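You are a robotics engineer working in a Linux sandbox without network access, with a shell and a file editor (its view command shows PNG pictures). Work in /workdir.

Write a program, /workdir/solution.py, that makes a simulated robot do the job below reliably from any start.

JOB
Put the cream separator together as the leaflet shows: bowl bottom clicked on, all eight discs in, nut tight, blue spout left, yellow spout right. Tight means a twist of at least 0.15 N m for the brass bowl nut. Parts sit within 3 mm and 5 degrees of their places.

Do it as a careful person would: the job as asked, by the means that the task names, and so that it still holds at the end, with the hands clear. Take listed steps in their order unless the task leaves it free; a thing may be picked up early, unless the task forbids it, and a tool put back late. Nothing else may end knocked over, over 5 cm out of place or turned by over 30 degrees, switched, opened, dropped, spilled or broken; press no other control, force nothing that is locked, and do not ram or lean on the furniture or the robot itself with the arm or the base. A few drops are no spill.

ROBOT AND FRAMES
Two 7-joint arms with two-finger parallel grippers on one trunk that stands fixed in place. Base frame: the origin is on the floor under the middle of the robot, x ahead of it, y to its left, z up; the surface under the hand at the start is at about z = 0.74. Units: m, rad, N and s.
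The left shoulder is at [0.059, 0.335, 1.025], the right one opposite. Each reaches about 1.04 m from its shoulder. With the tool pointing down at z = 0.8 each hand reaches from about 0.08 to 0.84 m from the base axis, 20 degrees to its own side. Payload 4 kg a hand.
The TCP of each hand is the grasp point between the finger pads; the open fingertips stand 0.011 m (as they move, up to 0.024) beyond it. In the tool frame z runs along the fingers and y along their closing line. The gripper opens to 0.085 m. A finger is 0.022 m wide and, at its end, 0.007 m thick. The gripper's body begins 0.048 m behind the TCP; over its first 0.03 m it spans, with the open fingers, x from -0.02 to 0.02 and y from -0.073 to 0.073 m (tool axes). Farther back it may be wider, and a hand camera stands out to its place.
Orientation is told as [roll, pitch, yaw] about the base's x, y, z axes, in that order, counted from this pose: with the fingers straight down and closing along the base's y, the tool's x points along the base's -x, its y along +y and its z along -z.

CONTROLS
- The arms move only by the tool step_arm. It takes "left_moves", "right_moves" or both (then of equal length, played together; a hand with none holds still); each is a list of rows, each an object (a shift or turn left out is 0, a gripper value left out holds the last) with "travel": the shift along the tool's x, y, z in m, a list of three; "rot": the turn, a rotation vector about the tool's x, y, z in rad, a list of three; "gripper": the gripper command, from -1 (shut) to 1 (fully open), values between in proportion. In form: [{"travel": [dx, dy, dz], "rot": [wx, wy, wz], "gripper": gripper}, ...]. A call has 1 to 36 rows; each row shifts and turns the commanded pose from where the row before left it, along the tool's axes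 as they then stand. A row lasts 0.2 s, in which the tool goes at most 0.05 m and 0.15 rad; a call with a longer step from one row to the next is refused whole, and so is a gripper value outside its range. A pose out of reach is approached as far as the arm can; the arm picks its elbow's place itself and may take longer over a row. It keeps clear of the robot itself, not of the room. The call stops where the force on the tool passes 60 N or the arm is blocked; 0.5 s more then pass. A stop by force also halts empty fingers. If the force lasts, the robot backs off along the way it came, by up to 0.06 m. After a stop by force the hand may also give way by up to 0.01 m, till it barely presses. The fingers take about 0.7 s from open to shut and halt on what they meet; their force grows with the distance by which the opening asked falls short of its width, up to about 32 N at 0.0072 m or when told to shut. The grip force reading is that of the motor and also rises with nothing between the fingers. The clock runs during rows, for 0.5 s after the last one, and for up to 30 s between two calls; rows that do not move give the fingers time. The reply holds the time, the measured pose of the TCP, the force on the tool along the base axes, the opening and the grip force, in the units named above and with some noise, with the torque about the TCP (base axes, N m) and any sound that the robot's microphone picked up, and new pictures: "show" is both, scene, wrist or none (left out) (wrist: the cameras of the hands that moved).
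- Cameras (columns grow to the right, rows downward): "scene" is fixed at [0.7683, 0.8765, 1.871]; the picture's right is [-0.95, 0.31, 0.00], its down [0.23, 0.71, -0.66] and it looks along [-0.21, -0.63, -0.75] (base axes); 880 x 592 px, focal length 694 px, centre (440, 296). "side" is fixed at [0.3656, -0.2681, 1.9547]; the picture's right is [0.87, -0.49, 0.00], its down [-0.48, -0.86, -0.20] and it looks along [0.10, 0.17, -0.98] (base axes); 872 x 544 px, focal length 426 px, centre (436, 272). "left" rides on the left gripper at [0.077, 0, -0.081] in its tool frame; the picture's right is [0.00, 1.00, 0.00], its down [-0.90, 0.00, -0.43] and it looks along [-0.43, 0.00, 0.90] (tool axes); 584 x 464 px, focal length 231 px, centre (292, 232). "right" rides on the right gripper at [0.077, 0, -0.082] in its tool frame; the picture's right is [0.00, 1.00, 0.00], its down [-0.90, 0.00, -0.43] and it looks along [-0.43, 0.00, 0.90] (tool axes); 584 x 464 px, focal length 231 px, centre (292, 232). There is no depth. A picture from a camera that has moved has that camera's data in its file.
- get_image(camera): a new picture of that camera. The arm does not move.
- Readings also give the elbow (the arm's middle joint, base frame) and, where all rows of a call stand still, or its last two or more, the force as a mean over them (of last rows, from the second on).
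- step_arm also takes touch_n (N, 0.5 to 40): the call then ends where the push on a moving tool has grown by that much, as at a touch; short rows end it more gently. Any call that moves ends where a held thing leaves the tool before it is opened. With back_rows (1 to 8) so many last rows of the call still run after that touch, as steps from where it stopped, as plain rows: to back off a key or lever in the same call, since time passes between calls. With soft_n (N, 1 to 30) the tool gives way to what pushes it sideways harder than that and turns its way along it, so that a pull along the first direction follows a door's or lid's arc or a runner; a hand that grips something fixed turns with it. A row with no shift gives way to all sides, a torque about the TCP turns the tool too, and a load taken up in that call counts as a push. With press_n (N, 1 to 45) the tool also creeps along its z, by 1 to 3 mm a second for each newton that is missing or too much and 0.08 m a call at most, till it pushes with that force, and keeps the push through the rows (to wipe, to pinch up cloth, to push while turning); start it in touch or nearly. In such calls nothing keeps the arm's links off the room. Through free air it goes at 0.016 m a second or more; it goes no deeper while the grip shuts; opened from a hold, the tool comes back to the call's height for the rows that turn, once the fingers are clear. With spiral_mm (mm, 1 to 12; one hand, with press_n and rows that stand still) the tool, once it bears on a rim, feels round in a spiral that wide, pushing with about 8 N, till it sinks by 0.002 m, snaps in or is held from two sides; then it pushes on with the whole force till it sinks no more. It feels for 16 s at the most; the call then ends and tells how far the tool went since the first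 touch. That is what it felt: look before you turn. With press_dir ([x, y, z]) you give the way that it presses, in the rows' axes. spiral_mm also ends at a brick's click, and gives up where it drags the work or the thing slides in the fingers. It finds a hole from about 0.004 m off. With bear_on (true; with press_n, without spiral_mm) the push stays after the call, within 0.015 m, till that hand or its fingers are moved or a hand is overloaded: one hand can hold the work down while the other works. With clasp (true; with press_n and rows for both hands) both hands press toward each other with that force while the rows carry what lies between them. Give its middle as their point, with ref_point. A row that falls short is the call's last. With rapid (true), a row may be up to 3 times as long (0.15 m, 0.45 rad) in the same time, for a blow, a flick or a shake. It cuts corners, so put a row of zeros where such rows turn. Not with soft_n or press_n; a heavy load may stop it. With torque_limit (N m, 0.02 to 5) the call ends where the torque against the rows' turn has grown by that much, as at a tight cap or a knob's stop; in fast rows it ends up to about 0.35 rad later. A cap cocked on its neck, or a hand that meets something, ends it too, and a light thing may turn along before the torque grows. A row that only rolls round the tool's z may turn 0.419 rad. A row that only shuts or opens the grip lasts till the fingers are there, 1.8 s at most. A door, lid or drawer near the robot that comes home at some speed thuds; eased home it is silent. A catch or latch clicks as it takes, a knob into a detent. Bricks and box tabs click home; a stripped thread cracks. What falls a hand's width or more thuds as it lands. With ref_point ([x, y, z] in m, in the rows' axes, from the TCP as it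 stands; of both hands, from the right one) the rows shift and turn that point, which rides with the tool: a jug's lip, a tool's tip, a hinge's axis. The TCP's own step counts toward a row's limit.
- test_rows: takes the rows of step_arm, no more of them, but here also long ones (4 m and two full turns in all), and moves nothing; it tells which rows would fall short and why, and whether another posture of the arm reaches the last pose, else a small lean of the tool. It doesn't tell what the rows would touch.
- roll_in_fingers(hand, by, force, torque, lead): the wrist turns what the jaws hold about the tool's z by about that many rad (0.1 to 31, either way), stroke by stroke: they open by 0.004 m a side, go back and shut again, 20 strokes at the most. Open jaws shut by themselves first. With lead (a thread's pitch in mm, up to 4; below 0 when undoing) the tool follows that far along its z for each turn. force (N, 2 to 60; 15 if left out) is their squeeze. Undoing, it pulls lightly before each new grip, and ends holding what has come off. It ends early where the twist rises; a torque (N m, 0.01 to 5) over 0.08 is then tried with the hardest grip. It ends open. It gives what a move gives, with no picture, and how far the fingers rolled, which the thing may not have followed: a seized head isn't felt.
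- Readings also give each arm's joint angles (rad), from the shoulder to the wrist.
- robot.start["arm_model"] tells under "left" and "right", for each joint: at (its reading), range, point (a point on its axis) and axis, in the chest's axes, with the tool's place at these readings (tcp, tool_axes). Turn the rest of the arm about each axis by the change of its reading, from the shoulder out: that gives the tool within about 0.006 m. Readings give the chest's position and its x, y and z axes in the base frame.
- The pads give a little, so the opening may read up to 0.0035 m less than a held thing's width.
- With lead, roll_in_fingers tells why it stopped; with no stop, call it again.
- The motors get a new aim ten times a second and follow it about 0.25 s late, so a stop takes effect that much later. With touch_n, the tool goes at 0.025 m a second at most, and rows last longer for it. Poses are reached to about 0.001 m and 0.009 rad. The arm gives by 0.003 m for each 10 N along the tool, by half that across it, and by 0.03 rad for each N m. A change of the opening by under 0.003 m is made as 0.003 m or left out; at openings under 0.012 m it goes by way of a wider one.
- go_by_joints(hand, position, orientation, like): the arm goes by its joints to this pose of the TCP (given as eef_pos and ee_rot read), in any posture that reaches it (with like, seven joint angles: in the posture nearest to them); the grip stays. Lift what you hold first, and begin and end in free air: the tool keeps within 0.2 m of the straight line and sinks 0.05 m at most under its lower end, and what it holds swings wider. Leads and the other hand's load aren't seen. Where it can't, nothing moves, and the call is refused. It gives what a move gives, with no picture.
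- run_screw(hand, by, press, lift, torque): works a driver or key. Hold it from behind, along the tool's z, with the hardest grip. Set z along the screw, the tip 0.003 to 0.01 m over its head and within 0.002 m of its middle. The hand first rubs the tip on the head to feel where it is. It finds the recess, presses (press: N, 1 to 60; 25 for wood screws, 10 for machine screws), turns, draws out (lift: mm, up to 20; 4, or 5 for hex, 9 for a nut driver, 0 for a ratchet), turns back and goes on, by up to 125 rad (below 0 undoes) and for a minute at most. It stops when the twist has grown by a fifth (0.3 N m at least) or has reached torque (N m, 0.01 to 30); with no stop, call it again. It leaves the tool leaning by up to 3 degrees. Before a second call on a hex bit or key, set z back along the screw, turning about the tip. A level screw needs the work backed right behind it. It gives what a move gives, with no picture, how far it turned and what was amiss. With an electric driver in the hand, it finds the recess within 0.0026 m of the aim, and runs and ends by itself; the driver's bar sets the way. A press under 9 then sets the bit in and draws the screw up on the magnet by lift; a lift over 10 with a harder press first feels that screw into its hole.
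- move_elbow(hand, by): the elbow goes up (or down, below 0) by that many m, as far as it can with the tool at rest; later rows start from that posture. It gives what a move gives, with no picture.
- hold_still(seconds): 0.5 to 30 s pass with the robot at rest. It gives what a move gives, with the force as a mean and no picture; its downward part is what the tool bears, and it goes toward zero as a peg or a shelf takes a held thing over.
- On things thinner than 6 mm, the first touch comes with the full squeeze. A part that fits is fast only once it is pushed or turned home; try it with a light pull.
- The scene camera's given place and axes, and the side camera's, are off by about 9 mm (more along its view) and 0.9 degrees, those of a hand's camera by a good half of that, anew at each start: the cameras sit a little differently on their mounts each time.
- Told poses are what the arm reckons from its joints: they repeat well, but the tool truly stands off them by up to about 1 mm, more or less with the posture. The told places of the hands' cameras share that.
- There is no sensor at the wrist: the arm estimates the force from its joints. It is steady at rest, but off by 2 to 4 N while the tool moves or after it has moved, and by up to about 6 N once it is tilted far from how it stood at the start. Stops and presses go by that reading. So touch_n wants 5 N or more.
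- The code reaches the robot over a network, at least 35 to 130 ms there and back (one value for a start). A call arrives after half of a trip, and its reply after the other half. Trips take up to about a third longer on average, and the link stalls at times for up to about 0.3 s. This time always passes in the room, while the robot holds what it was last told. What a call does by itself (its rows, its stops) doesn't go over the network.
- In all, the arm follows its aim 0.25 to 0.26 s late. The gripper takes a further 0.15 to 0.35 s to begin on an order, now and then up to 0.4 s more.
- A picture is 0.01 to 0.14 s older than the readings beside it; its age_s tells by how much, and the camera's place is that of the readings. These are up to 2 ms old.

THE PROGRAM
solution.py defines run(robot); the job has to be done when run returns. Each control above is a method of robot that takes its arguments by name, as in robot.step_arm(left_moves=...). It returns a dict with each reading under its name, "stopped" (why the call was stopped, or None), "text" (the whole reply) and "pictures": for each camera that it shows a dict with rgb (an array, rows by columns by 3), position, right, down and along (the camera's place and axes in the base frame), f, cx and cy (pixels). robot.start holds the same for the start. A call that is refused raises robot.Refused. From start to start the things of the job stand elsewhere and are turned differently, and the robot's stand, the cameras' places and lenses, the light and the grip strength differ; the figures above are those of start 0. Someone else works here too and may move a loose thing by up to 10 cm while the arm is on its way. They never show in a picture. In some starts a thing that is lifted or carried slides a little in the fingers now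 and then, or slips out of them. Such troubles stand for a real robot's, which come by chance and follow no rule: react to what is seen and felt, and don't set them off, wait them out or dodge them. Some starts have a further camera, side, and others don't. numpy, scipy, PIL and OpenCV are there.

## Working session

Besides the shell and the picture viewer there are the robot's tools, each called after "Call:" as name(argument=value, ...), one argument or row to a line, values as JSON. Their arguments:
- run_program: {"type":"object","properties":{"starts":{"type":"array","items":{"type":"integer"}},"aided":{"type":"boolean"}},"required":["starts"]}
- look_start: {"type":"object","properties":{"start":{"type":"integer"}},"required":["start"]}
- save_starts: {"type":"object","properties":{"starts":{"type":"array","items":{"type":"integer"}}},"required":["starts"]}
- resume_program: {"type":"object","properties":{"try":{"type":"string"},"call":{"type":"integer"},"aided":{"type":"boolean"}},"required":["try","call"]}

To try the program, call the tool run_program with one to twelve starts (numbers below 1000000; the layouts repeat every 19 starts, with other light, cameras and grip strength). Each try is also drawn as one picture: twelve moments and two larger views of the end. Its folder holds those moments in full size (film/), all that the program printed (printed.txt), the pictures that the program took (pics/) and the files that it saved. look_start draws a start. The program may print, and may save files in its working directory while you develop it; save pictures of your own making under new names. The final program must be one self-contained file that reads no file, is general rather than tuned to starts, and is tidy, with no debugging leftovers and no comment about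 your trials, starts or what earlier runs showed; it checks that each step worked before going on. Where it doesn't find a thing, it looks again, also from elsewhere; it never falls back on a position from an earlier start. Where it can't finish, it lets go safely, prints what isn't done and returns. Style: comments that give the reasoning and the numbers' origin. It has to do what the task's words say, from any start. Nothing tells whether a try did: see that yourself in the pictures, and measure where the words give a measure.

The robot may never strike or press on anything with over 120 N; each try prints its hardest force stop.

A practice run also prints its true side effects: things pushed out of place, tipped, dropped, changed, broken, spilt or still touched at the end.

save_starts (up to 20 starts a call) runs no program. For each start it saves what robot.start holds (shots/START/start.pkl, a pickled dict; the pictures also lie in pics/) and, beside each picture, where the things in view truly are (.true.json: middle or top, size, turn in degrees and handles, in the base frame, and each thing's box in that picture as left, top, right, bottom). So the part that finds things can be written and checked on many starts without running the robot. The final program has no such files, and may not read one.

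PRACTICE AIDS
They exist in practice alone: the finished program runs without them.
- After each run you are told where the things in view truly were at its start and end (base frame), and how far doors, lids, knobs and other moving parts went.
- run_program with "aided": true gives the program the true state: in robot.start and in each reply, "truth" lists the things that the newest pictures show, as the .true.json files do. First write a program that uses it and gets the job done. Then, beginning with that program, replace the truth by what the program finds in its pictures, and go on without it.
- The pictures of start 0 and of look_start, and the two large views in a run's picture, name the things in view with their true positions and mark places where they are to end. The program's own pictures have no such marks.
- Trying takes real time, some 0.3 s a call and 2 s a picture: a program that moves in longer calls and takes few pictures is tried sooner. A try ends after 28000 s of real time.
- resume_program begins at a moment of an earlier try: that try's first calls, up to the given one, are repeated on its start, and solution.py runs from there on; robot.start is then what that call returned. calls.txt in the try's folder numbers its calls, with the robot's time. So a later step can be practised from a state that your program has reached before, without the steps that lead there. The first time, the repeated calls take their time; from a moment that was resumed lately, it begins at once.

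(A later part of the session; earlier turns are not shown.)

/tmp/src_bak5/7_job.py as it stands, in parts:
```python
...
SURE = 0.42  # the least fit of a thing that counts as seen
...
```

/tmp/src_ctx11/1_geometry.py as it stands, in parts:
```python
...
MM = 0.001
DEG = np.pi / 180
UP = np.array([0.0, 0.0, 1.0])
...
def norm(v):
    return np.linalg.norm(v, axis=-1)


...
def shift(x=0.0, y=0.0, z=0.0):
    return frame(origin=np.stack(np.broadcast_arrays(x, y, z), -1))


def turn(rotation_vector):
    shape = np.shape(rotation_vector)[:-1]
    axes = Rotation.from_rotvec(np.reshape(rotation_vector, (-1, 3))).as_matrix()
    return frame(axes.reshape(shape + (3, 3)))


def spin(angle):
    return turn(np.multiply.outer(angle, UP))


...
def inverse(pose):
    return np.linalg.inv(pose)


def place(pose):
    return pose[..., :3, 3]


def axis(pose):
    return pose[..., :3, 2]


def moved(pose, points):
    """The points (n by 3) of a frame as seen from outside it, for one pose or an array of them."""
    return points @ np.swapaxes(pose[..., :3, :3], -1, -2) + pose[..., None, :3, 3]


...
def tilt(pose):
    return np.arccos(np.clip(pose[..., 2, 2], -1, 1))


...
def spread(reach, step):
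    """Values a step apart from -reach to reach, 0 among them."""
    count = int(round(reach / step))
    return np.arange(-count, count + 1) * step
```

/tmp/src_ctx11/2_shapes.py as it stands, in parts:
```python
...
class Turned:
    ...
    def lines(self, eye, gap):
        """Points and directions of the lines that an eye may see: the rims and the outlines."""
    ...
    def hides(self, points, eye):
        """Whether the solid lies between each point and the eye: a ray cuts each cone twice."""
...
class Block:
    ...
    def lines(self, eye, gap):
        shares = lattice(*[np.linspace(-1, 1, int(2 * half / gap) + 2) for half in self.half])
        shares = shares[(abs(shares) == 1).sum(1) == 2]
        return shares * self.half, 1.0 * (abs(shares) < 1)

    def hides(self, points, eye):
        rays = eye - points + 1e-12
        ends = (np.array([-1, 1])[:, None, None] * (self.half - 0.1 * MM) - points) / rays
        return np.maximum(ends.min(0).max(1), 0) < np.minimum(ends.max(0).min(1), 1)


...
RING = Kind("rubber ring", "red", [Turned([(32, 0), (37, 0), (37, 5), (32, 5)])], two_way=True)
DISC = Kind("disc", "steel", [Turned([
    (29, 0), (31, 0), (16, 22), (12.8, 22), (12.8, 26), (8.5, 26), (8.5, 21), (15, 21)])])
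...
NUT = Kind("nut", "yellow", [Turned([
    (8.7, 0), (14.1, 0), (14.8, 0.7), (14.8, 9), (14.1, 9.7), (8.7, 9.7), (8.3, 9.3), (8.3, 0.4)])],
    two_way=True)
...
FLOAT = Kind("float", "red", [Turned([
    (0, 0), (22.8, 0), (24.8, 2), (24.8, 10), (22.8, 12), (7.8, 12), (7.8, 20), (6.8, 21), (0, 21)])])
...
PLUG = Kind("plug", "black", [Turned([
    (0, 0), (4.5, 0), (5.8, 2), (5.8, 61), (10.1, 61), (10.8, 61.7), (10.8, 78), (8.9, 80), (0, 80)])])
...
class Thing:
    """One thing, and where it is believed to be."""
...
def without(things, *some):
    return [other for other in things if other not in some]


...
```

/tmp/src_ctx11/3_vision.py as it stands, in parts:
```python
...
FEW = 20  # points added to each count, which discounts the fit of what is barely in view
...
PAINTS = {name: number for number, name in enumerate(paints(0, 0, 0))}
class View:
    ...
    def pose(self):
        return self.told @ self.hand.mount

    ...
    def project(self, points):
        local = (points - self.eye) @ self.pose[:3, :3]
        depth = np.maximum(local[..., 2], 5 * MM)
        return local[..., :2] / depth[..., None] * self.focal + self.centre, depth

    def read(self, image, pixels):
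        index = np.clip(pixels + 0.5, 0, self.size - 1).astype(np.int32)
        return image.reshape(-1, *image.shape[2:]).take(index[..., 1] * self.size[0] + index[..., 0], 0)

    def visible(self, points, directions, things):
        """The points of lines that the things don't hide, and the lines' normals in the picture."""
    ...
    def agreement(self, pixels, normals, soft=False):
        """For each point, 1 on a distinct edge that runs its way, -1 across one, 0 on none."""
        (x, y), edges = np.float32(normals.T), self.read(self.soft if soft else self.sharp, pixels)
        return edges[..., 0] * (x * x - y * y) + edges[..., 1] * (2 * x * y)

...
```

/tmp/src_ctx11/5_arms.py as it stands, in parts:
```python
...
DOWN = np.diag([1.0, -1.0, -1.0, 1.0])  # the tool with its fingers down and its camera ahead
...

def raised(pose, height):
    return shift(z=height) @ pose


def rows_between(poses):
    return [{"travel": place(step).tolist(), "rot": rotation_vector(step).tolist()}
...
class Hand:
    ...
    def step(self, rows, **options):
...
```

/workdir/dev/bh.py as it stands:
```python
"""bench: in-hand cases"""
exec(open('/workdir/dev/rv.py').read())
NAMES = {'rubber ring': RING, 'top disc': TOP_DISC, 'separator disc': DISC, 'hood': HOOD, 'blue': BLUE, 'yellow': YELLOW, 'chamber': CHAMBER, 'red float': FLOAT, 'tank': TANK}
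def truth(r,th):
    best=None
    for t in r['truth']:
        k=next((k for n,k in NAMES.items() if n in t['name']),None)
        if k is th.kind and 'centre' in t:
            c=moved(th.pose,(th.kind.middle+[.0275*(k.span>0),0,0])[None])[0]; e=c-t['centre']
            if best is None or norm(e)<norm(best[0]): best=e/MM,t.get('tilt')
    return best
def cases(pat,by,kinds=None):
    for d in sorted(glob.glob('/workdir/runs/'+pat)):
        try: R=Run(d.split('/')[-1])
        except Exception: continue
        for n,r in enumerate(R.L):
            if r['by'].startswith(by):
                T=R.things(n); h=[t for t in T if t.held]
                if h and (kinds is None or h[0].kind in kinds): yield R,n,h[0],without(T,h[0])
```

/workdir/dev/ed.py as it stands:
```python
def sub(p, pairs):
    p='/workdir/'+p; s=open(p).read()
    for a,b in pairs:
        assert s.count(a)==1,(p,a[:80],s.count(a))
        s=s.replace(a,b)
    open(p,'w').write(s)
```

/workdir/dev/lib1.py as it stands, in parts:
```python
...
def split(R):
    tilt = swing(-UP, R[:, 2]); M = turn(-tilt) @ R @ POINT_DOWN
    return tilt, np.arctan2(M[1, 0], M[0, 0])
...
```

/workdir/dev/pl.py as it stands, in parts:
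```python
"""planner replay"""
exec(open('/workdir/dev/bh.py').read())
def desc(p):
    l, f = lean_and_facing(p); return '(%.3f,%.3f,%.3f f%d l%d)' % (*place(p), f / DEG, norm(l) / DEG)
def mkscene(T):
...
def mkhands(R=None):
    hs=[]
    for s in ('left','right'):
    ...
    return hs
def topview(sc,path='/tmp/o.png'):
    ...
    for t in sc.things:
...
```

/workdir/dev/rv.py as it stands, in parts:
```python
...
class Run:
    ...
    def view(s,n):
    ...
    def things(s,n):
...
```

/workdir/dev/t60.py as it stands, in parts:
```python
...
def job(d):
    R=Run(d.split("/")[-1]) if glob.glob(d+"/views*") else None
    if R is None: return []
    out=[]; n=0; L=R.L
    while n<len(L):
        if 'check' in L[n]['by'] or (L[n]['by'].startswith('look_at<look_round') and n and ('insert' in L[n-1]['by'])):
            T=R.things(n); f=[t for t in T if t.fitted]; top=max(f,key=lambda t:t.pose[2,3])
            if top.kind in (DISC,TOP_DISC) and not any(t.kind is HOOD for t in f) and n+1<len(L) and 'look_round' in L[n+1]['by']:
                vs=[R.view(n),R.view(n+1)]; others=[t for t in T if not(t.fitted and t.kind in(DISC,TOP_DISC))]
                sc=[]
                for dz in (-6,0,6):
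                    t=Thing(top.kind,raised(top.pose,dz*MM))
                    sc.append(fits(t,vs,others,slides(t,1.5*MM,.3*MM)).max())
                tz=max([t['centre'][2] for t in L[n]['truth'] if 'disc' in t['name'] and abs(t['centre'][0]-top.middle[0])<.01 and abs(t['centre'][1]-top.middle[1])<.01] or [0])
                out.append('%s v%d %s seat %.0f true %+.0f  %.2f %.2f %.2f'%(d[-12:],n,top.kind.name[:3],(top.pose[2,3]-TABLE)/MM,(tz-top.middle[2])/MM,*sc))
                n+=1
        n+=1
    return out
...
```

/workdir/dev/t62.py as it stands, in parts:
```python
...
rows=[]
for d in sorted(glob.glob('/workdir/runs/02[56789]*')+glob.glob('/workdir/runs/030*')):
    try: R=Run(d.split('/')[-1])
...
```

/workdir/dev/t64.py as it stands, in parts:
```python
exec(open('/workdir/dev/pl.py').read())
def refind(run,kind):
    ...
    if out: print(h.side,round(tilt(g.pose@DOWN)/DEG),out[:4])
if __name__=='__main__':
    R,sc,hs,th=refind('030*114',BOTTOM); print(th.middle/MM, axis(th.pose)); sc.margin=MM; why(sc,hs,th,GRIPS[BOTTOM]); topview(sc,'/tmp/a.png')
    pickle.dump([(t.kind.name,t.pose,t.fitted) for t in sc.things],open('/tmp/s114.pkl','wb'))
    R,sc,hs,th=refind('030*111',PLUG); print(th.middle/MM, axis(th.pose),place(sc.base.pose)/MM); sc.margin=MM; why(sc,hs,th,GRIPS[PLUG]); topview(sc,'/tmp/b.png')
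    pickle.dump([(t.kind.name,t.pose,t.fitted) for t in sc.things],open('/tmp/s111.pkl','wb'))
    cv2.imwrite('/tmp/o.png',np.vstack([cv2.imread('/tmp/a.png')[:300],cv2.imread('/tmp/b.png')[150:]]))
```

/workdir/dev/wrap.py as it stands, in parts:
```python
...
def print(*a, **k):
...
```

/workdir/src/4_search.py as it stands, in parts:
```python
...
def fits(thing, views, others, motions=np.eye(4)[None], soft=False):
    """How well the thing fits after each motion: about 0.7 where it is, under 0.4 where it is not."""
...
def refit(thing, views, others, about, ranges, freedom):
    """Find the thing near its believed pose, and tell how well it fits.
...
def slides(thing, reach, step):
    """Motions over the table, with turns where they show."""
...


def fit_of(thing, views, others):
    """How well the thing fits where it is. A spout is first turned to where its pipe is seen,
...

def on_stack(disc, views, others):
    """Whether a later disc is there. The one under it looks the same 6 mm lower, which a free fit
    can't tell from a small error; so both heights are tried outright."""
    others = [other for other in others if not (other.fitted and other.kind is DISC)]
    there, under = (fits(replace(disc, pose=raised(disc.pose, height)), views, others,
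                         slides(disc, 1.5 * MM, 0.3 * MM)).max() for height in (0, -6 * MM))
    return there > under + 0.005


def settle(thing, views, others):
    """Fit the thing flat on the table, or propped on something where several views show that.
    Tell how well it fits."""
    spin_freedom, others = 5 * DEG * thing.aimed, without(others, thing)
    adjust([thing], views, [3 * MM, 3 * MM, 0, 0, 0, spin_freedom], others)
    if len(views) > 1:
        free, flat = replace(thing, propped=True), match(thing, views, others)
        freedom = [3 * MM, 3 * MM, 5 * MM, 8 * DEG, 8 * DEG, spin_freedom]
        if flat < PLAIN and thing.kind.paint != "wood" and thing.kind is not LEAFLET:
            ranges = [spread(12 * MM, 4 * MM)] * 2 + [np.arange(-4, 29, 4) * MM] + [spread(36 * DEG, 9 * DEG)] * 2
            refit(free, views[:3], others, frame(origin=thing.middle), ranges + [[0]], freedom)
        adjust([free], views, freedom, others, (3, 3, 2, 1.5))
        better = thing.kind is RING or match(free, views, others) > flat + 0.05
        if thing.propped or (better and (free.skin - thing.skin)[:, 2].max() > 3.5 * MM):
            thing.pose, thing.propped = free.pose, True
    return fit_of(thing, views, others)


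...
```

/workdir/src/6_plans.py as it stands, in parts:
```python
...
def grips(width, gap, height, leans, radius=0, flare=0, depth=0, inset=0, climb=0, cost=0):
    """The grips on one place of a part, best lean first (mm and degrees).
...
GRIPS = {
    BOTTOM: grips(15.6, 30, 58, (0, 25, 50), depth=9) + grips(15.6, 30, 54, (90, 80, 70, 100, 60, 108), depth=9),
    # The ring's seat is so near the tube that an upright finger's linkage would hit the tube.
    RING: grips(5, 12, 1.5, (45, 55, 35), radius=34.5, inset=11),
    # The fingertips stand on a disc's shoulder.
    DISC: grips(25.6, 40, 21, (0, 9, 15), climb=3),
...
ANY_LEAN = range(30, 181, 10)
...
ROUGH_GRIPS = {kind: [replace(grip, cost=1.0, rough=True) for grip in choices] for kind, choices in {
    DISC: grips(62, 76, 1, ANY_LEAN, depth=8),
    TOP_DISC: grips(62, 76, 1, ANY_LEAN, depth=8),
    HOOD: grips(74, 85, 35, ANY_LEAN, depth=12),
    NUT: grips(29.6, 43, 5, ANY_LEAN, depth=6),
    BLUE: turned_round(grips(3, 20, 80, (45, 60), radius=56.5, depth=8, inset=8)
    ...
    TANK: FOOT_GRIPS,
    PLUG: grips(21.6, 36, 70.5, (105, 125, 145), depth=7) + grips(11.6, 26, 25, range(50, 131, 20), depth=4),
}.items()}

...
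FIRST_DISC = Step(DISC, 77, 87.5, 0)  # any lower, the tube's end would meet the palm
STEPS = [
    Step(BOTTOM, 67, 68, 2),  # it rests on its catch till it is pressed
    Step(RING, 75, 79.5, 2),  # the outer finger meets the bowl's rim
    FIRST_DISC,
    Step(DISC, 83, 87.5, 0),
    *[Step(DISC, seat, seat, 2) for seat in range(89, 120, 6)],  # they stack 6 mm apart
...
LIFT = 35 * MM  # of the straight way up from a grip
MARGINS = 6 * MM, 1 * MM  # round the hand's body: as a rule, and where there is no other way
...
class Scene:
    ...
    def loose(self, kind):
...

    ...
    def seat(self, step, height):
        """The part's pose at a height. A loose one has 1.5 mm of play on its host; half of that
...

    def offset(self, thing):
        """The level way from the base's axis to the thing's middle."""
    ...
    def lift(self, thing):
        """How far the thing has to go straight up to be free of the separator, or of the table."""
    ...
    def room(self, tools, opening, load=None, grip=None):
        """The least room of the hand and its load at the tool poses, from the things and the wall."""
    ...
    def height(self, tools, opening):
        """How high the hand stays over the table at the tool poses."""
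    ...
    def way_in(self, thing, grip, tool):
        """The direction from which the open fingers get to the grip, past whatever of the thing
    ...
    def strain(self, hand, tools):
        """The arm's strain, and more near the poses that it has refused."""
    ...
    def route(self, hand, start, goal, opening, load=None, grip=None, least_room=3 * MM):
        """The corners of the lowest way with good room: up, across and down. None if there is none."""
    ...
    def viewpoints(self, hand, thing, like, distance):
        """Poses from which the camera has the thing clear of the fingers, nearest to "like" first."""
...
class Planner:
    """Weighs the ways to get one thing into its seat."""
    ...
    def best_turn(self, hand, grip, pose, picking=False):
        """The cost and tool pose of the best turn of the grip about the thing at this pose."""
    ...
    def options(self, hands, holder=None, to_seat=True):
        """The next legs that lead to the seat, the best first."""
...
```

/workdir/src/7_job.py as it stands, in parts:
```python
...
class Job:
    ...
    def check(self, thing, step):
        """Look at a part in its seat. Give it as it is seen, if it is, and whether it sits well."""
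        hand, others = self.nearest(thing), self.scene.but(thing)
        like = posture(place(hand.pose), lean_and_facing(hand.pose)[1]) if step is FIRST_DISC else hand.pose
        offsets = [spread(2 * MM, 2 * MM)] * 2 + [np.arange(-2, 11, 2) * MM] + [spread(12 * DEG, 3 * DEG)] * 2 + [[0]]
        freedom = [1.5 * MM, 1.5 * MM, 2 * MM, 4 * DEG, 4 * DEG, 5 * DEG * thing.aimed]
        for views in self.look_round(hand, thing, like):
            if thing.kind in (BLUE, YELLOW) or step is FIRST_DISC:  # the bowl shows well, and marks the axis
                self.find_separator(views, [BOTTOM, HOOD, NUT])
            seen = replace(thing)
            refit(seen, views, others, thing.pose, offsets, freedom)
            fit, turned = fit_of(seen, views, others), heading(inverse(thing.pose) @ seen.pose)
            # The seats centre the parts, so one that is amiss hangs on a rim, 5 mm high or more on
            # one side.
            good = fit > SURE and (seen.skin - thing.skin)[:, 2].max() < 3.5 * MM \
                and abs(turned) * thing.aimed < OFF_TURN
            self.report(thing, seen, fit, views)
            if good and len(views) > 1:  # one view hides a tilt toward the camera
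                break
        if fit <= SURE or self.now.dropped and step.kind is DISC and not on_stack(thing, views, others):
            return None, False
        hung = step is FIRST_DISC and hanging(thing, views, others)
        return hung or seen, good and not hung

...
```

```bash
cd /workdir; cat > /tmp/e2.py <<'EOF'
exec(open('/workdir/dev/ed.py').read())
sub('src/7_job.py',[
('''        if fit <= SURE or self.now.dropped and step.kind is DISC and not on_stack(thing, views, others):
''','''        if fit <= SURE or (good and self.now.dropped and step.kind is DISC and not on_stack(thing, views, others)):
''')])
EOF
python /tmp/e2.py; cat > dev/t65.py <<'EOF'
exec(open('/workdir/dev/pl.py').read())
def load(p):
    T=[Thing(KINDS[n],q,f) for n,q,f in pickle.load(open(p,'rb'))]; th=T[-1]; return mkscene(T),th
def choose(sc,hs,th,step,n=3):
    t0=time.time(); k=0
    for margin in MARGINS:
        sc.margin=margin
        for leg in Planner(sc,th,step).options(hs):
            hand,grip=leg.hand,replace(leg.grip,pose=inverse(th.pose)@leg.start)
            way=sc.route(hand,raised(leg.start,sc.lift(th)),raised(leg.end,leg.hover),grip.width,th,grip)
            out=sc.way_in(th,leg.grip,leg.start); before=shift(*LIFT*out)@leg.start
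            vp=next(sc.viewpoints(hand,th,leg.start,.14+1.2*th.kind.bound),None)
            come=None if vp is None else sc.route(hand,vp,before,grip.gap)
            print('  m%d'%(margin/MM),hand.side,'c%.1f'%leg.cost,desc(leg.start),desc(leg.end),'seat' if leg.rest is None else 'stop %d'%(tilt(leg.rest)/DEG),'out',out,'way',way and len(way),'come',come and len(come),'%.0fs'%(time.time()-t0))
            k+=1
            if k>=n: return
if __name__=='__main__':
    R=Run('030*114'); hs=mkhands(R)
    sc,th=load('/tmp/s114.pkl'); print(114); choose(sc,hs,th,STEPS[0])
    sc,th=load('/tmp/s111.pkl'); print(111,sc.offset(th)/MM); choose(sc,hs,th,STEPS[-1])
    for run,n in (('030*107',166),('030*110',161),('030*118',156)):
        R=Run(run); T=R.things(n); sc=mkscene(T); th=sc.loose(PLUG)[0]; print(run,sc.offset(th)/MM); choose(sc,hs,th,STEPS[-1])
EOF
python dev/t65.py
```

```text
114
  m6 right c0.3 (0.826,0.051,0.775 f-54 l48) (0.623,-0.131,0.862 f0 l89) seat out [-0.4 -0.7  0.7] way 2 come 1 0s
  m6 right c1.2 (0.825,0.053,0.776 f-58 l44) (0.624,-0.127,0.859 f-15 l100) seat out [-0.5 -0.5  0.7] way 2 come 1 0s
  m6 right c1.3 (0.826,0.051,0.775 f-54 l48) (0.624,-0.396,0.779 f2 l24) stop 109 out [-0.4 -0.7  0.7] way 3 come 1 9s
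111 [-38.6 128.3  -0. ]
030*107 [-28.2 -72.   -0. ]
  m6 right c1.4 (0.502,-0.164,0.819 f59 l59) (0.528,-0.090,1.034 f45 l59) seat out [0. 0. 1.] way 3 come 1 1s
  m6 left c2.4 (0.497,-0.159,0.819 f29 l59) (0.528,-0.069,1.034 f-45 l59) seat out [0. 0. 1.] way 3 come 2 2s
  m6 right c2.6 (0.501,-0.166,0.812 f59 l85) (0.530,-0.095,1.027 f59 l85) seat out [0. 0. 1.] way 3 come 1 2s
030*110 [-17.5 -76.1  -0. ]
  m6 right c2.1 (0.512,-0.119,0.819 f59 l59) (0.527,-0.041,1.034 f45 l59) seat out [0. 0. 1.] way 3 come 2 2s
  m6 left c2.1 (0.509,-0.117,0.819 f45 l59) (0.527,-0.020,1.034 f-45 l59) seat out [0. 0. 1.] way 4 come 2 2s
  m6 right c2.6 (0.511,-0.121,0.812 f59 l85) (0.529,-0.045,1.027 f59 l85) seat out [0. 0. 1.] way 3 come 2 3s
030*118 [70.9 35.2 -0. ]
  m6 left c1.8 (0.614,0.012,0.825 f59 l29) (0.541,-0.022,1.040 f75 l29) seat out [0. 0. 1.] way None come 2 2s
  m6 left c2.1 (0.617,0.018,0.819 f-120 l59) (0.529,-0.020,1.034 f-45 l59) seat out [0. 0. 1.] way 5 come 2 3s
  m6 left c2.6 (0.616,0.015,0.823 f59 l45) (0.531,-0.039,1.038 f-135 l45) seat out [0. 0. 1.] way 5 come 2 4s
```

```bash
cd /workdir; cat > dev/t66.py <<'EOF'
exec(open('/workdir/dev/pl.py').read())
# first disc presence
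for d in sorted(glob.glob('/workdir/runs/030*')):
    try: R=Run(d.split('/')[-1])
    except Exception: continue
    groups=[]
    for n,r in enumerate(R.L):
        if r['by']=='look_at<look_round':
            fit=[t[0] for t in r['things'] if t[2]]
            key=len(fit)
            if groups and groups[-1][0]==key and groups[-1][1][-1]==n-1: groups[-1][1].append(n)
            else: groups.append((key,[n]))
    out=[]
    for key,ns in groups:
        if key not in (3,4): continue
        T=R.things(ns[0]); sc=mkscene(T); vs=[R.view(n) for n in ns[:2]]
        b=sc.base.middle
        if not all(norm((v.eye-b)[:2])<.2 and abs(v.project(b+.04*UP)[0]-v.centre).max()<140 for v in vs) or len(vs)<2: continue
        others=[t for t in T if not (t.fitted and t.kind is DISC)]
        disc=Thing(DISC,sc.seat(FIRST_DISC,77),True)
        a,c=(fits(replace(disc,pose=raised(disc.pose,h)),vs,others,slides(disc,1.5*MM,.3*MM)).max() for h in (0,-6*MM))
        out.append('%s %.2f/%.2f'%('none' if key==3 else 'DISC',a,c))
    print(d[-3:],' | '.join(out))
EOF
python dev/t66.py
```

```text
105 none 0.57/0.39 | DISC 0.51/0.58 | DISC 0.55/0.05 | DISC 0.57/0.00 | DISC 0.61/0.04 | DISC 0.54/0.03 | DISC 0.63/0.05
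106 none 0.56/0.33 | DISC 0.55/0.54
107 none 0.56/0.20 | DISC 0.76/0.66
108 none 0.55/0.31 | DISC 0.69/0.57
109 none 0.51/0.34 | DISC 0.71/0.53
110 none 0.51/0.23 | DISC 0.63/0.60
111 none 0.51/0.33 | DISC 0.73/0.59
112 none 0.57/0.37 | DISC 0.60/0.55
113 none 0.57/0.37 | DISC 0.77/0.62
114 
115 none 0.57/0.35 | DISC 0.68/0.59
118 none 0.51/0.32 | DISC 0.74/0.68
```

```bash
cd /workdir; sed -n 100,112p runs/030_start106/calls.txt | cut -c1-260; ls runs/030_start106 | head -20; grep -n "STIR" runs/030*/dev.txt | cut -c1-120 | head -20
```

```text
100 206.6 s step_arm
101 208.6 s step_arm
102 208.7 s get_image
103 210.0 s step_arm
104 211.1 s step_arm
105 213.8 s step_arm
106 213.9 s get_image
107 216.2 s step_arm
108 218.8 s step_arm
109 219.0 s test_rows
110 221.5 s step_arm
111 221.6 s get_image
112 221.9 s test_rows
calls.txt
dev.txt
film
film.png
pics
printed.txt
solution.py
views00.pkl
views01.pkl
views02.pkl
views03.pkl
runs/030_start105/dev.txt:47:[329|907]   STIR err [ 1.2  1.  -5. ] tilt 0.0/9
runs/030_start105/dev.txt:55:[366|1020]   STIR err [ 1.   0.2 -5. ] tilt 0.0/7
runs/030_start105/dev.txt:63:[404|1145]   STIR err [ 1.2  0.4 -5. ] tilt 0.0/7
runs/030_start105/dev.txt:71:[446|1255]   STIR err [ 1.   0.5 -5. ] tilt 0.0/8
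runs/030_start106/dev.txt:43:[300|833]   STIR err [-0.5  0.8 -1. ] tilt 0.0/6
runs/030_start107/dev.txt:46:[306|837]   STIR err [-0.3  0.7 -0. ] tilt 0.0/0
runs/030_start108/dev.txt:47:[319|948]   STIR err [-0.2 -0.6 -1. ] tilt 0.0/4
runs/030_start109/dev.txt:60:[374|1085]   STIR err [ 1.4 -0.2 -0. ] tilt 0.0/0
runs/030_start110/dev.txt:42:[270|809]   STIR err [ 0.7 -0.5 -1. ] tilt 0.0/6
runs/030_start111/dev.txt:49:[360|1019]   STIR err [-0.4  0.1 -0. ] tilt 0.0/0
runs/030_start112/dev.txt:53:[354|1007]   STIR err [ 0.5  0.5 -1. ] tilt 0.0/6
runs/030_start112/dev.txt:59:[383|1120]   STIR err [ 0.3 -0.2 -1. ] tilt 0.0/4
runs/030_start113/dev.txt:40:[253|719]   STIR err [-0.1  0.1 -0. ] tilt 0.0/0
runs/030_start115/dev.txt:41:[275|806]   STIR err [-0.8 -0.7 -1. ] tilt 0.0/5
runs/030_start118/dev.txt:40:[265|750]   STIR err [ 0.5 -0.4 -0. ] tilt 0.0/0
```

```bash
cd /workdir; cat > dev/t67.py <<'EOF'
exec(open('/workdir/dev/t65.py').read().split('if __name__')[0])
R=Run('030*114'); hs=mkhands(R)
sc,th=load('/tmp/s111.pkl'); print(axis(th.pose), th.middle/MM, sc.base.middle/MM); topview(sc)
for m in MARGINS:
  sc.margin=m; P=Planner(sc,th,STEPS[-1])
  for h in hs:
    for g in GRIPS[PLUG]+ROUGH_GRIPS[PLUG]:
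        c,t=P.best_turn(h,g,th.pose,True)
        if np.isfinite(c): print(m,h.side,g.width,round(tilt(g.pose@DOWN)/DEG),'%.1f'%c,desc(t))
sc.margin=MM
for h in hs:
    for g in GRIPS[PLUG]+ROUGH_GRIPS[PLUG]:
        tools=th.pose@spin(np.arange(0,360,15)*DEG)@g.pose; st=h.strain(tools); out=[]
        for t,s in zip(tools,st):
            if np.isfinite(s) and sc.height(t,g.gap)>0: out.append('%s h%.0f in%d r%.0f'%(desc(t)[19:],sc.height(t,g.gap)/MM,sc.way_in(th,g,t) is not None,sc.room(raised(t,np.array([0,.015,.035])),g.gap,th)/MM))
        if out and h.side=='left': print(g.width,round(tilt(g.pose@DOWN)/DEG),out[:5])
EOF
python dev/t67.py
```

```text
[-0.8 -0.6  0.1] [549.8  48.4 749. ] [588.4 -79.8 788. ]
0.0216 60 ['f-139 l25) h2 in1 r0']
0.0216 60 ['f40 l25) h2 in1 r0']
0.0216 85 ['f-139 l0) h6 in1 r-0']
0.0216 85 ['f40 l0) h6 in1 r-0']
0.0216 105 ['f-139 l19) h2 in1 r-1']
0.0216 105 ['f40 l19) h2 in1 r-1']
0.0216 125 ['f-139 l39) h0 in1 r-1']
0.0216 125 ['f40 l39) h0 in1 r-1']
0.0116 70 ['f-139 l15) h1 in1 r-1']
0.0116 70 ['f40 l15) h1 in1 r-1']
0.0116 90 ['f-139 l4) h3 in1 r-1']
0.0116 90 ['f40 l4) h3 in1 r-1']
```

```bash
cd /workdir; cat > dev/t68.py <<'EOF'
exec(open('/workdir/dev/pl.py').read())
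# false positives: fit of the NEXT part in the check views of each part
res={}
for d in sorted(glob.glob('/workdir/runs/030*'))[1:8]:
    R=Run(d.split('/')[-1]); groups=[]
    for n,r in enumerate(R.L):
        if r['by']=='look_at<look_round':
            key=sum(t[2] for t in r['things'])
            if groups and groups[-1][0]==key and groups[-1][1][-1]==n-1: groups[-1][1].append(n)
            else: groups.append((key,[n]))
    done=set()
    for key,ns in groups:
        if key in done or key not in (2,10,11,12,16,18) or len(ns)<2: continue
        T=R.things(ns[0]); sc=mkscene(T); vs=[R.view(n) for n in ns[:2]]; step=STEPS[key-1]
        if not all(norm((v.eye-sc.base.middle)[:2])<.25 for v in vs): continue
        done.add(key)
        thing=Thing(step.kind,sc.seat(step,step.seat),True); seen=replace(thing)
        offsets = [spread(2 * MM, 2 * MM)] * 2 + [np.arange(-2, 11, 2) * MM] + [spread(12 * DEG, 3 * DEG)] * 2 + [[0]]
        refit(seen,vs,T,thing.pose,offsets,[1.5*MM,1.5*MM,2*MM,4*DEG,4*DEG,0])
        res.setdefault(step.kind.name,[]).append('%.2f'%fit_of(seen,vs,T))
for k,v in res.items(): print(k,v)
EOF
python dev/t68.py
```

```text
rubber ring ['0.33', '0.28', '0.48', '0.41', '0.39', '0.45', '0.40']
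disc ['0.66', '0.65', '0.67', '0.62', '0.65', '0.68', '0.68']
top disc ['0.57', '0.52', '0.54', '0.51', '0.52', '0.63', '0.55']
hood ['0.50', '0.47', '0.52', '0.42', '0.43', '0.46', '0.47']
float chamber ['0.37', '0.50', '0.48', '0.47', '0.50', '0.51', '0.46']
tank ['0.28', '0.22', '0.20', '0.22', '0.20', '0.26', '0.20']
```

```bash
cd /workdir; cat > dev/t69.py <<'EOF'
exec(open('/workdir/dev/pl.py').read())
def covers(thing,views,others):
    """fit of the lines that the thing would hide"""
    motions=slides(thing,1.5*MM,.3*MM); total,count=0,FEW
    for v in views:
        for o in others:
            if not o.fitted: continue
            p,n=v.lines(o,without(others,o)); k=thing.hides(p,v.eye); p,n=p[k],n[k]
            total=total+v.agreement(v.project(moved(motions,p))[0],n).sum(1); count+=len(p)
    return np.max(total/count),count-FEW
def colour(thing,views,others):
    out=[]
    for v in views:
        p=thing.skin; p=v.visible(p,np.tile(UP,(len(p),1)),[thing,*others])[0]
        out+=list(v.read(v.paints,v.project(p)[0])[:,PAINTS[thing.kind.paint]]/255)
    return np.mean(out)
res={}
for d in sorted(glob.glob('/workdir/runs/030*'))[1:]:
    if d[-3:] in ('114','109','115'): continue
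    R=Run(d.split('/')[-1]); groups=[]; R.view(0).paints; R.view(7).paints
    for n,r in enumerate(R.L):
        if r['by']=='look_at<look_round':
            key=sum(t[2] for t in r['things'])
            if groups and groups[-1][0]==key and groups[-1][1][-1]==n-1: groups[-1][1].append(n)
            else: groups.append((key,[n]))
    done=set()
    for key,ns in groups:
        if key in done or key<2 or len(ns)<2 or key in (6,7,8): continue
        T=R.things(ns[0]); sc=mkscene(T); vs=[R.view(n) for n in ns[:2]]
        if not all(norm((v.eye-sc.base.middle)[:2])<.25 for v in vs): continue
        done.add(key)
        for tag,k in (('absent',key-1),('THERE',key-2)):
            if k>=len(STEPS) or k in (0,13,14): continue
            step=STEPS[k]; seat=sc.seat(step,step.seat)
            th=Thing(step.kind,seat,True) if tag=='absent' else min((t for t in T if t.fitted and t.kind is step.kind),key=lambda t:norm(place(t.pose)-place(seat)))
            O=without(T,th); own=fits(th,vs,O,slides(th,1.5*MM,.3*MM)).max(); c,n=covers(th,vs,O)
            res.setdefault((k,step.kind.name,tag),[]).append((own,c,n,colour(th,vs,O)))
for k,v in sorted(res.items()):
    v=np.array(v); print('%-32s n%d own %.2f-%.2f hidden %.2f-%.2f (%d pts) diff %.2f..%.2f colour %.2f-%.2f'%(k,len(v),v[:,0].min(),v[:,0].max(),v[:,1].min(),v[:,1].max(),v[:,2].mean(),(v[:,0]-v[:,1]).min(),(v[:,0]-v[:,1]).max(),v[:,3].min(),v[:,3].max()))
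EOF
python dev/t69.py
```

```text
(1, 'rubber ring', 'THERE')      n8 own 0.77-0.91 hidden 0.70-0.77 (97 pts) diff 0.05..0.17 colour 0.38-0.57
(1, 'rubber ring', 'absent')     n8 own 0.36-0.49 hidden 0.00-0.57 (34 pts) diff -0.16..0.45 colour 0.00-0.00
(2, 'disc', 'THERE')             n8 own 0.55-0.77 hidden 0.24-0.44 (141 pts) diff 0.31..0.43 colour 0.32-0.74
(2, 'disc', 'absent')            n8 own 0.51-0.57 hidden 0.64-0.78 (175 pts) diff -0.23..-0.09 colour 0.70-0.90
(3, 'disc', 'THERE')             n8 own 0.73-0.79 hidden 0.61-0.80 (305 pts) diff -0.01..0.15 colour 0.64-0.82
(3, 'disc', 'absent')            n8 own 0.68-0.78 hidden 0.61-0.81 (314 pts) diff -0.03..0.10 colour 0.29-0.63
(4, 'disc', 'absent')            n8 own 0.65-0.76 hidden 0.76-0.85 (335 pts) diff -0.14..-0.06 colour 0.58-0.75
(7, 'disc', 'THERE')             n8 own 0.62-0.71 hidden 0.47-0.58 (286 pts) diff 0.06..0.22 colour 0.90-0.96
(8, 'disc', 'THERE')             n8 own 0.66-0.71 hidden 0.50-0.65 (285 pts) diff 0.04..0.21 colour 0.88-0.97
(8, 'disc', 'absent')            n8 own 0.53-0.63 hidden 0.58-0.72 (287 pts) diff -0.12..-0.04 colour 0.85-0.91
(9, 'disc', 'THERE')             n8 own 0.62-0.67 hidden 0.47-0.65 (301 pts) diff -0.00..0.20 colour 0.91-0.96
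(9, 'disc', 'absent')            n8 own 0.52-0.67 hidden 0.63-0.71 (302 pts) diff -0.15..-0.04 colour 0.80-0.88
(10, 'top disc', 'THERE')        n8 own 0.76-0.81 hidden 0.50-0.79 (326 pts) diff 0.01..0.27 colour 0.89-0.95
(10, 'top disc', 'absent')       n8 own 0.43-0.63 hidden 0.59-0.69 (319 pts) diff -0.20..-0.06 colour 0.32-0.53
(11, 'hood', 'THERE')            n8 own 0.71-0.75 hidden 0.20-0.29 (796 pts) diff 0.44..0.54 colour 0.72-0.89
(11, 'hood', 'absent')           n8 own 0.42-0.51 hidden 0.77-0.82 (832 pts) diff -0.36..-0.27 colour 0.40-0.69
(12, 'nut', 'THERE')             n8 own 0.60-0.70 hidden 0.43-0.58 (79 pts) diff 0.05..0.27 colour 0.41-0.76
(12, 'nut', 'absent')            n8 own 0.31-0.53 hidden 0.50-0.63 (87 pts) diff -0.31..-0.00 colour 0.00-0.00
(15, 'float chamber', 'THERE')   n8 own 0.84-0.90 hidden 0.45-0.52 (940 pts) diff 0.35..0.42 colour 0.69-0.81
(15, 'float chamber', 'absent')  n8 own 0.33-0.52 hidden 0.76-0.87 (821 pts) diff -0.55..-0.27 colour 0.00-0.01
(16, 'float', 'THERE')           n8 own 0.77-0.82 hidden 0.34-0.53 (88 pts) diff 0.26..0.48 colour 0.80-1.00
(16, 'float', 'absent')          n8 own 0.50-0.55 hidden 0.48-0.65 (70 pts) diff -0.11..0.03 colour 0.00-0.00
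(17, 'tank', 'THERE')            n8 own 0.78-0.82 hidden 0.34-0.43 (975 pts) diff 0.37..0.49 colour 0.95-0.99
(17, 'tank', 'absent')           n8 own 0.23-0.36 hidden 0.81-0.88 (1412 pts) diff -0.61..-0.52 colour 0.29-0.39
(18, 'plug', 'THERE')            n5 own 0.62-0.68 hidden -0.02-0.11 (53 pts) diff 0.52..0.67 colour 0.28-0.80
(18, 'plug', 'absent')           n8 own 0.14-0.42 hidden 0.45-0.68 (50 pts) diff -0.42..-0.26 colour 0.07-0.19
```

View /tmp/o.png

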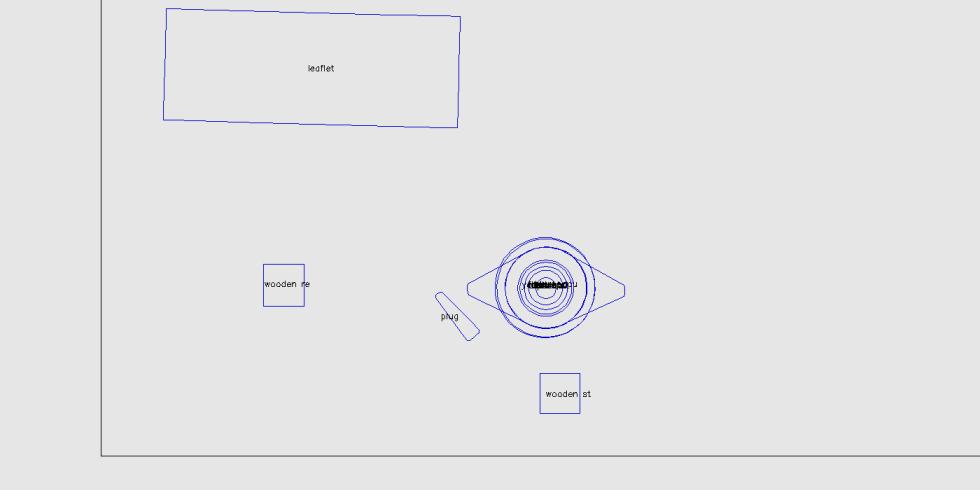

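```bash
cd /workdir; cat > /tmp/e3.py <<'EOF'
exec(open('/workdir/dev/ed.py').read())
s=open('/workdir/src/4_search.py').read()
a=s.index('def on_stack('); b=s.index('def settle(')
s=s[:a]+'''def present(thing, views, others):
    """Whether a part that fell toward its seat is there. What lies under it has many of the same
    lines, so that a fit doesn't tell; the part has to beat what would be seen without it."""
    if thing.kind in (RING, NUT, FLOAT):  # nothing beside them has their colour
        shown = [view.read(view.paints, view.project(thing.skin)[0])[:, PAINTS[thing.kind.paint]] for view in views]
        return np.mean(shown) > 25
    motions, stack = slides(thing, 1.5 * MM, 0.3 * MM), [each for each in others if each.fitted and each.kind is DISC]
    if thing.kind is DISC and stack:  # the one under it looks the same, 6 mm lower
        there, under = (fits(replace(thing, pose=raised(thing.pose, height)), views, without(others, *stack), motions)
                        for height in (0, -6 * MM))
        return there.max() > under.max() + 0.005
    total, count = 0, FEW  # of the lines that it would hide
    for view, other in product(views, [other for other in others if other.fitted]):
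        points, normals = view.lines(other, without(others, other))
        hidden = thing.hides(points, view.eye)
        total += view.agreement(view.project(moved(motions, points[hidden]))[0], normals[hidden]).sum(1)
        count += hidden.sum()
    return fits(thing, views, others, motions).max() > total.max() / count - 0.03


'''+s[b:]
open('/workdir/src/4_search.py','w').write(s)
sub('src/7_job.py',[
('''        if fit <= SURE or (good and self.now.dropped and step.kind is DISC and not on_stack(thing, views, others)):
''','''        if fit <= SURE or (self.now.dropped and not present(thing if good else seen, views, others)):
''')])
sub('src/6_plans.py',[
('''    PLUG: grips(21.6, 36, 70.5, (105, 125, 145), depth=7) + grips(11.6, 26, 25, range(50, 131, 20), depth=4),
''','''    PLUG: grips(21.6, 30, 70.5, ANY_LEAN, depth=2.5) + grips(11.6, 20, 25, range(50, 131, 20), depth=2),
''')])
# raised() is needed by the search now
s=open('/workdir/src/5_arms.py').read()
blk='''def raised(pose, height):
    return shift(z=height) @ pose


'''
assert blk in s; open('/workdir/src/5_arms.py','w').write(s.replace(blk,''))
sub('src/1_geometry.py',[('def turn(rotation_vector):',blk+'def turn(rotation_vector):')])
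EOF
python /tmp/e3.py; python dev/t67.py | head -20; cat > dev/t70.py <<'EOF'
exec(open('/workdir/dev/pl.py').read())
res={}
for d in sorted(glob.glob('/workdir/runs/030*'))[1:]:
    if d[-3:] in ('114','109','115'): continue
    R=Run(d.split('/')[-1]); groups=[]; R.view(0).paints; R.view(7).paints
    for n,r in enumerate(R.L):
        if r['by']=='look_at<look_round':
            key=sum(t[2] for t in r['things'])
            if groups and groups[-1][0]==key and groups[-1][1][-1]==n-1: groups[-1][1].append(n)
            else: groups.append((key,[n]))
    done=set()
    for key,ns in groups:
        if key in done or key<2 or len(ns)<2 or key in (6,7,8): continue
        T=R.things(ns[0]); sc=mkscene(T); vs=[R.view(n) for n in ns[:2]]
        if not all(norm((v.eye-sc.base.middle)[:2])<.25 for v in vs): continue
        done.add(key)
        for tag,k in (('absent',key-1),('THERE',key-2)):
            if k>=len(STEPS): continue
            step=STEPS[k]; seat=sc.seat(step,step.seat)
            th=Thing(step.kind,seat,True) if tag=='absent' else min((t for t in T if t.fitted and t.kind is step.kind),key=lambda t:norm(place(t.pose)-place(seat)))
            O=without(T,th); seen=replace(th)
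            offsets = [spread(2 * MM, 2 * MM)] * 2 + [np.arange(-2, 11, 2) * MM] + [spread(12 * DEG, 3 * DEG)] * 2 + [[0]]
            refit(seen,vs,O,th.pose,offsets,[1.5*MM,1.5*MM,2*MM,4*DEG,4*DEG,0]); fit=fit_of(seen,vs,O)
            good=(seen.skin-th.skin)[:,2].max()<3.5*MM
            res.setdefault((k,step.kind.name,tag),[]).append(('Y' if present(th if good else seen,vs,O) else 'n')+('' if good else '*') if fit>SURE else '-')
for k,v in sorted(res.items()): print(k,' '.join(v))
EOF
python dev/t70.py
```

```text
[-0.8 -0.6  0.1] [549.8  48.4 749. ] [588.4 -79.8 788. ]
0.006 left 0.0216 30 0.3 (0.513,0.017,0.764 f40 l55)
0.006 left 0.0216 40 0.7 (0.515,0.019,0.767 f40 l45)
0.006 left 0.0216 70 0.3 (0.519,0.029,0.772 f-136 l21)
0.006 left 0.0216 70 0.2 (0.519,0.029,0.772 f43 l21)
0.006 left 0.0216 80 0.4 (0.522,0.032,0.772 f-137 l15)
0.006 left 0.0216 80 0.1 (0.522,0.032,0.772 f42 l15)
0.006 left 0.0216 90 1.2 (0.524,0.034,0.772 f-138 l15)
0.006 left 0.0216 90 0.8 (0.524,0.034,0.772 f41 l15)
0.006 left 0.0116 110 2.2 (0.568,0.064,0.768 f40 l24)
0.006 right 0.0216 30 0.0 (0.513,0.017,0.764 f40 l55)
0.006 right 0.0216 40 0.4 (0.515,0.019,0.767 f40 l45)
0.006 right 0.0216 70 0.0 (0.519,0.029,0.772 f43 l21)
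0.006 right 0.0216 80 0.0 (0.522,0.032,0.772 f42 l15)
0.006 right 0.0216 90 0.7 (0.524,0.034,0.772 f41 l15)
0.001 left 0.0216 30 0.3 (0.513,0.017,0.764 f40 l55)
0.001 left 0.0216 40 0.3 (0.515,0.019,0.767 f40 l45)
0.001 left 0.0216 50 1.9 (0.517,0.021,0.769 f40 l35)
0.001 left 0.0216 70 0.3 (0.519,0.029,0.772 f-136 l21)
0.001 left 0.0216 70 0.2 (0.519,0.029,0.772 f43 l21)
(0, 'bowl bottom', 'THERE') Y Y Y Y Y Y Y Y
(1, 'rubber ring', 'THERE') Y Y Y* Y* Y* Y* Y Y
(1, 'rubber ring', 'absent') - - n - n - - n
(2, 'disc', 'THERE') Y* Y Y Y Y Y* Y Y
(2, 'disc', 'absent') n n n n n n n n
(3, 'disc', 'THERE') Y Y Y Y Y Y Y Y
(3, 'disc', 'absent') Y Y Y Y Y Y Y Y
(4, 'disc', 'absent') n n n n n n n n
(7, 'disc', 'THERE') Y Y Y Y Y Y Y Y
(8, 'disc', 'THERE') Y Y Y Y Y Y Y Y
(8, 'disc', 'absent') n n n n n n n n
(9, 'disc', 'THERE') Y Y Y Y Y Y Y Y
(9, 'disc', 'absent') n n n n n n n n
(10, 'top disc', 'THERE') Y Y Y Y Y Y Y Y
(10, 'top disc', 'absent') n n n n n n n n
(11, 'hood', 'THERE') Y Y Y Y Y Y Y Y
(11, 'hood', 'absent') n n n n n n n n
(12, 'nut', 'THERE') Y Y Y Y Y Y Y Y
(12, 'nut', 'absent') n n n n n n n n
(13, 'blue spout', 'THERE') Y Y Y Y Y Y Y Y
(13, 'blue spout', 'absent') - - - - - - - -
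(14, 'yellow spout', 'THERE') Y Y Y* Y Y Y Y Y
(14, 'yellow spout', 'absent') - - - - - - - -
(15, 'float chamber', 'THERE') Y Y Y Y Y Y Y Y
(15, 'float chamber', 'absent') - n n n n n* - n
(16, 'float', 'THERE') Y Y Y Y Y Y Y Y
(16, 'float', 'absent') n n* n* n n* n* n n
(17, 'tank', 'THERE') Y Y Y Y Y Y Y Y
(17, 'tank', 'absent') - - - - - - - -
(18, 'plug', 'THERE') Y Y Y Y Y
(18, 'plug', 'absent') - - - - - n - -
```

```bash
cd /workdir; cat > dev/t71.py <<'EOF'
exec(open('/workdir/dev/pl.py').read())
def necks(th,views,others):
    out=[]; O=[o for o in others if not (o.fitted and o.kind is DISC)]; motions=slides(th,1.5*MM,.3*MM)
    for h in (0,-6*MM):
        t=replace(th,pose=raised(th.pose,h)); total,count=0,FEW
        for v in views:
            p,n=v.lines(t,O,2); k=p[:,2]>t.pose[2,3]+21.5*MM; p,n=p[k],n[k]
            total=total+v.agreement(v.project(moved(motions,p))[0],n).sum(1); count+=len(p)
        out.append(total.max()/count)
    return out[0]-out[1]
res={}
for d in sorted(glob.glob('/workdir/runs/030*'))[1:]+sorted(glob.glob('/workdir/runs/029*')):
    if d[-3:] in ('114','109','115'): continue
    R=Run(d.split('/')[-1]); groups=[]
    for n,r in enumerate(R.L):
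        if r['by']=='look_at<look_round':
            key=sum(t[2] for t in r['things'])
            if groups and groups[-1][0]==key and groups[-1][1][-1]==n-1: groups[-1][1].append(n)
            else: groups.append((key,[n]))
    done=set()
    for key,ns in groups:
        if key in done or not 3<=key<=11 or len(ns)<2: continue
        T=R.things(ns[0]); sc=mkscene(T); vs=[R.view(n) for n in ns[:2]]
        if not all(norm((v.eye-sc.base.middle)[:2])<.25 for v in vs): continue
        done.add(key)
        for tag,k in (('absent',key-1),('THERE',key-2)):
            step=STEPS[k]
            if step.kind is not DISC: continue
            th=Thing(DISC,sc.seat(step,step.seat),True)
            res.setdefault((k,tag),[]).append(necks(th,vs,T))
for k,v in sorted(res.items()): print(k,len(v),'%.2f %.2f %.2f'%(min(v),np.median(v),max(v)))
EOF
python dev/t71.py
```

```text
(2, 'THERE') 18 -0.01 0.02 0.06
(2, 'absent') 18 -0.10 -0.02 0.05
(3, 'THERE') 17 0.00 0.04 0.12
(3, 'absent') 18 -0.07 -0.01 0.04
(4, 'THERE') 17 -0.01 0.05 0.10
(4, 'absent') 17 -0.14 -0.07 -0.02
(5, 'THERE') 8 -0.02 0.02 0.06
(5, 'absent') 17 -0.14 -0.07 -0.02
(6, 'THERE') 8 0.03 0.06 0.11
(6, 'absent') 8 -0.15 -0.08 -0.01
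(7, 'THERE') 8 0.03 0.08 0.13
(7, 'absent') 8 -0.19 -0.10 -0.08
(8, 'THERE') 8 0.01 0.06 0.11
(8, 'absent') 8 -0.21 -0.11 -0.09
(9, 'THERE') 8 -0.02 0.06 0.09
(9, 'absent') 8 -0.19 -0.10 -0.03
```

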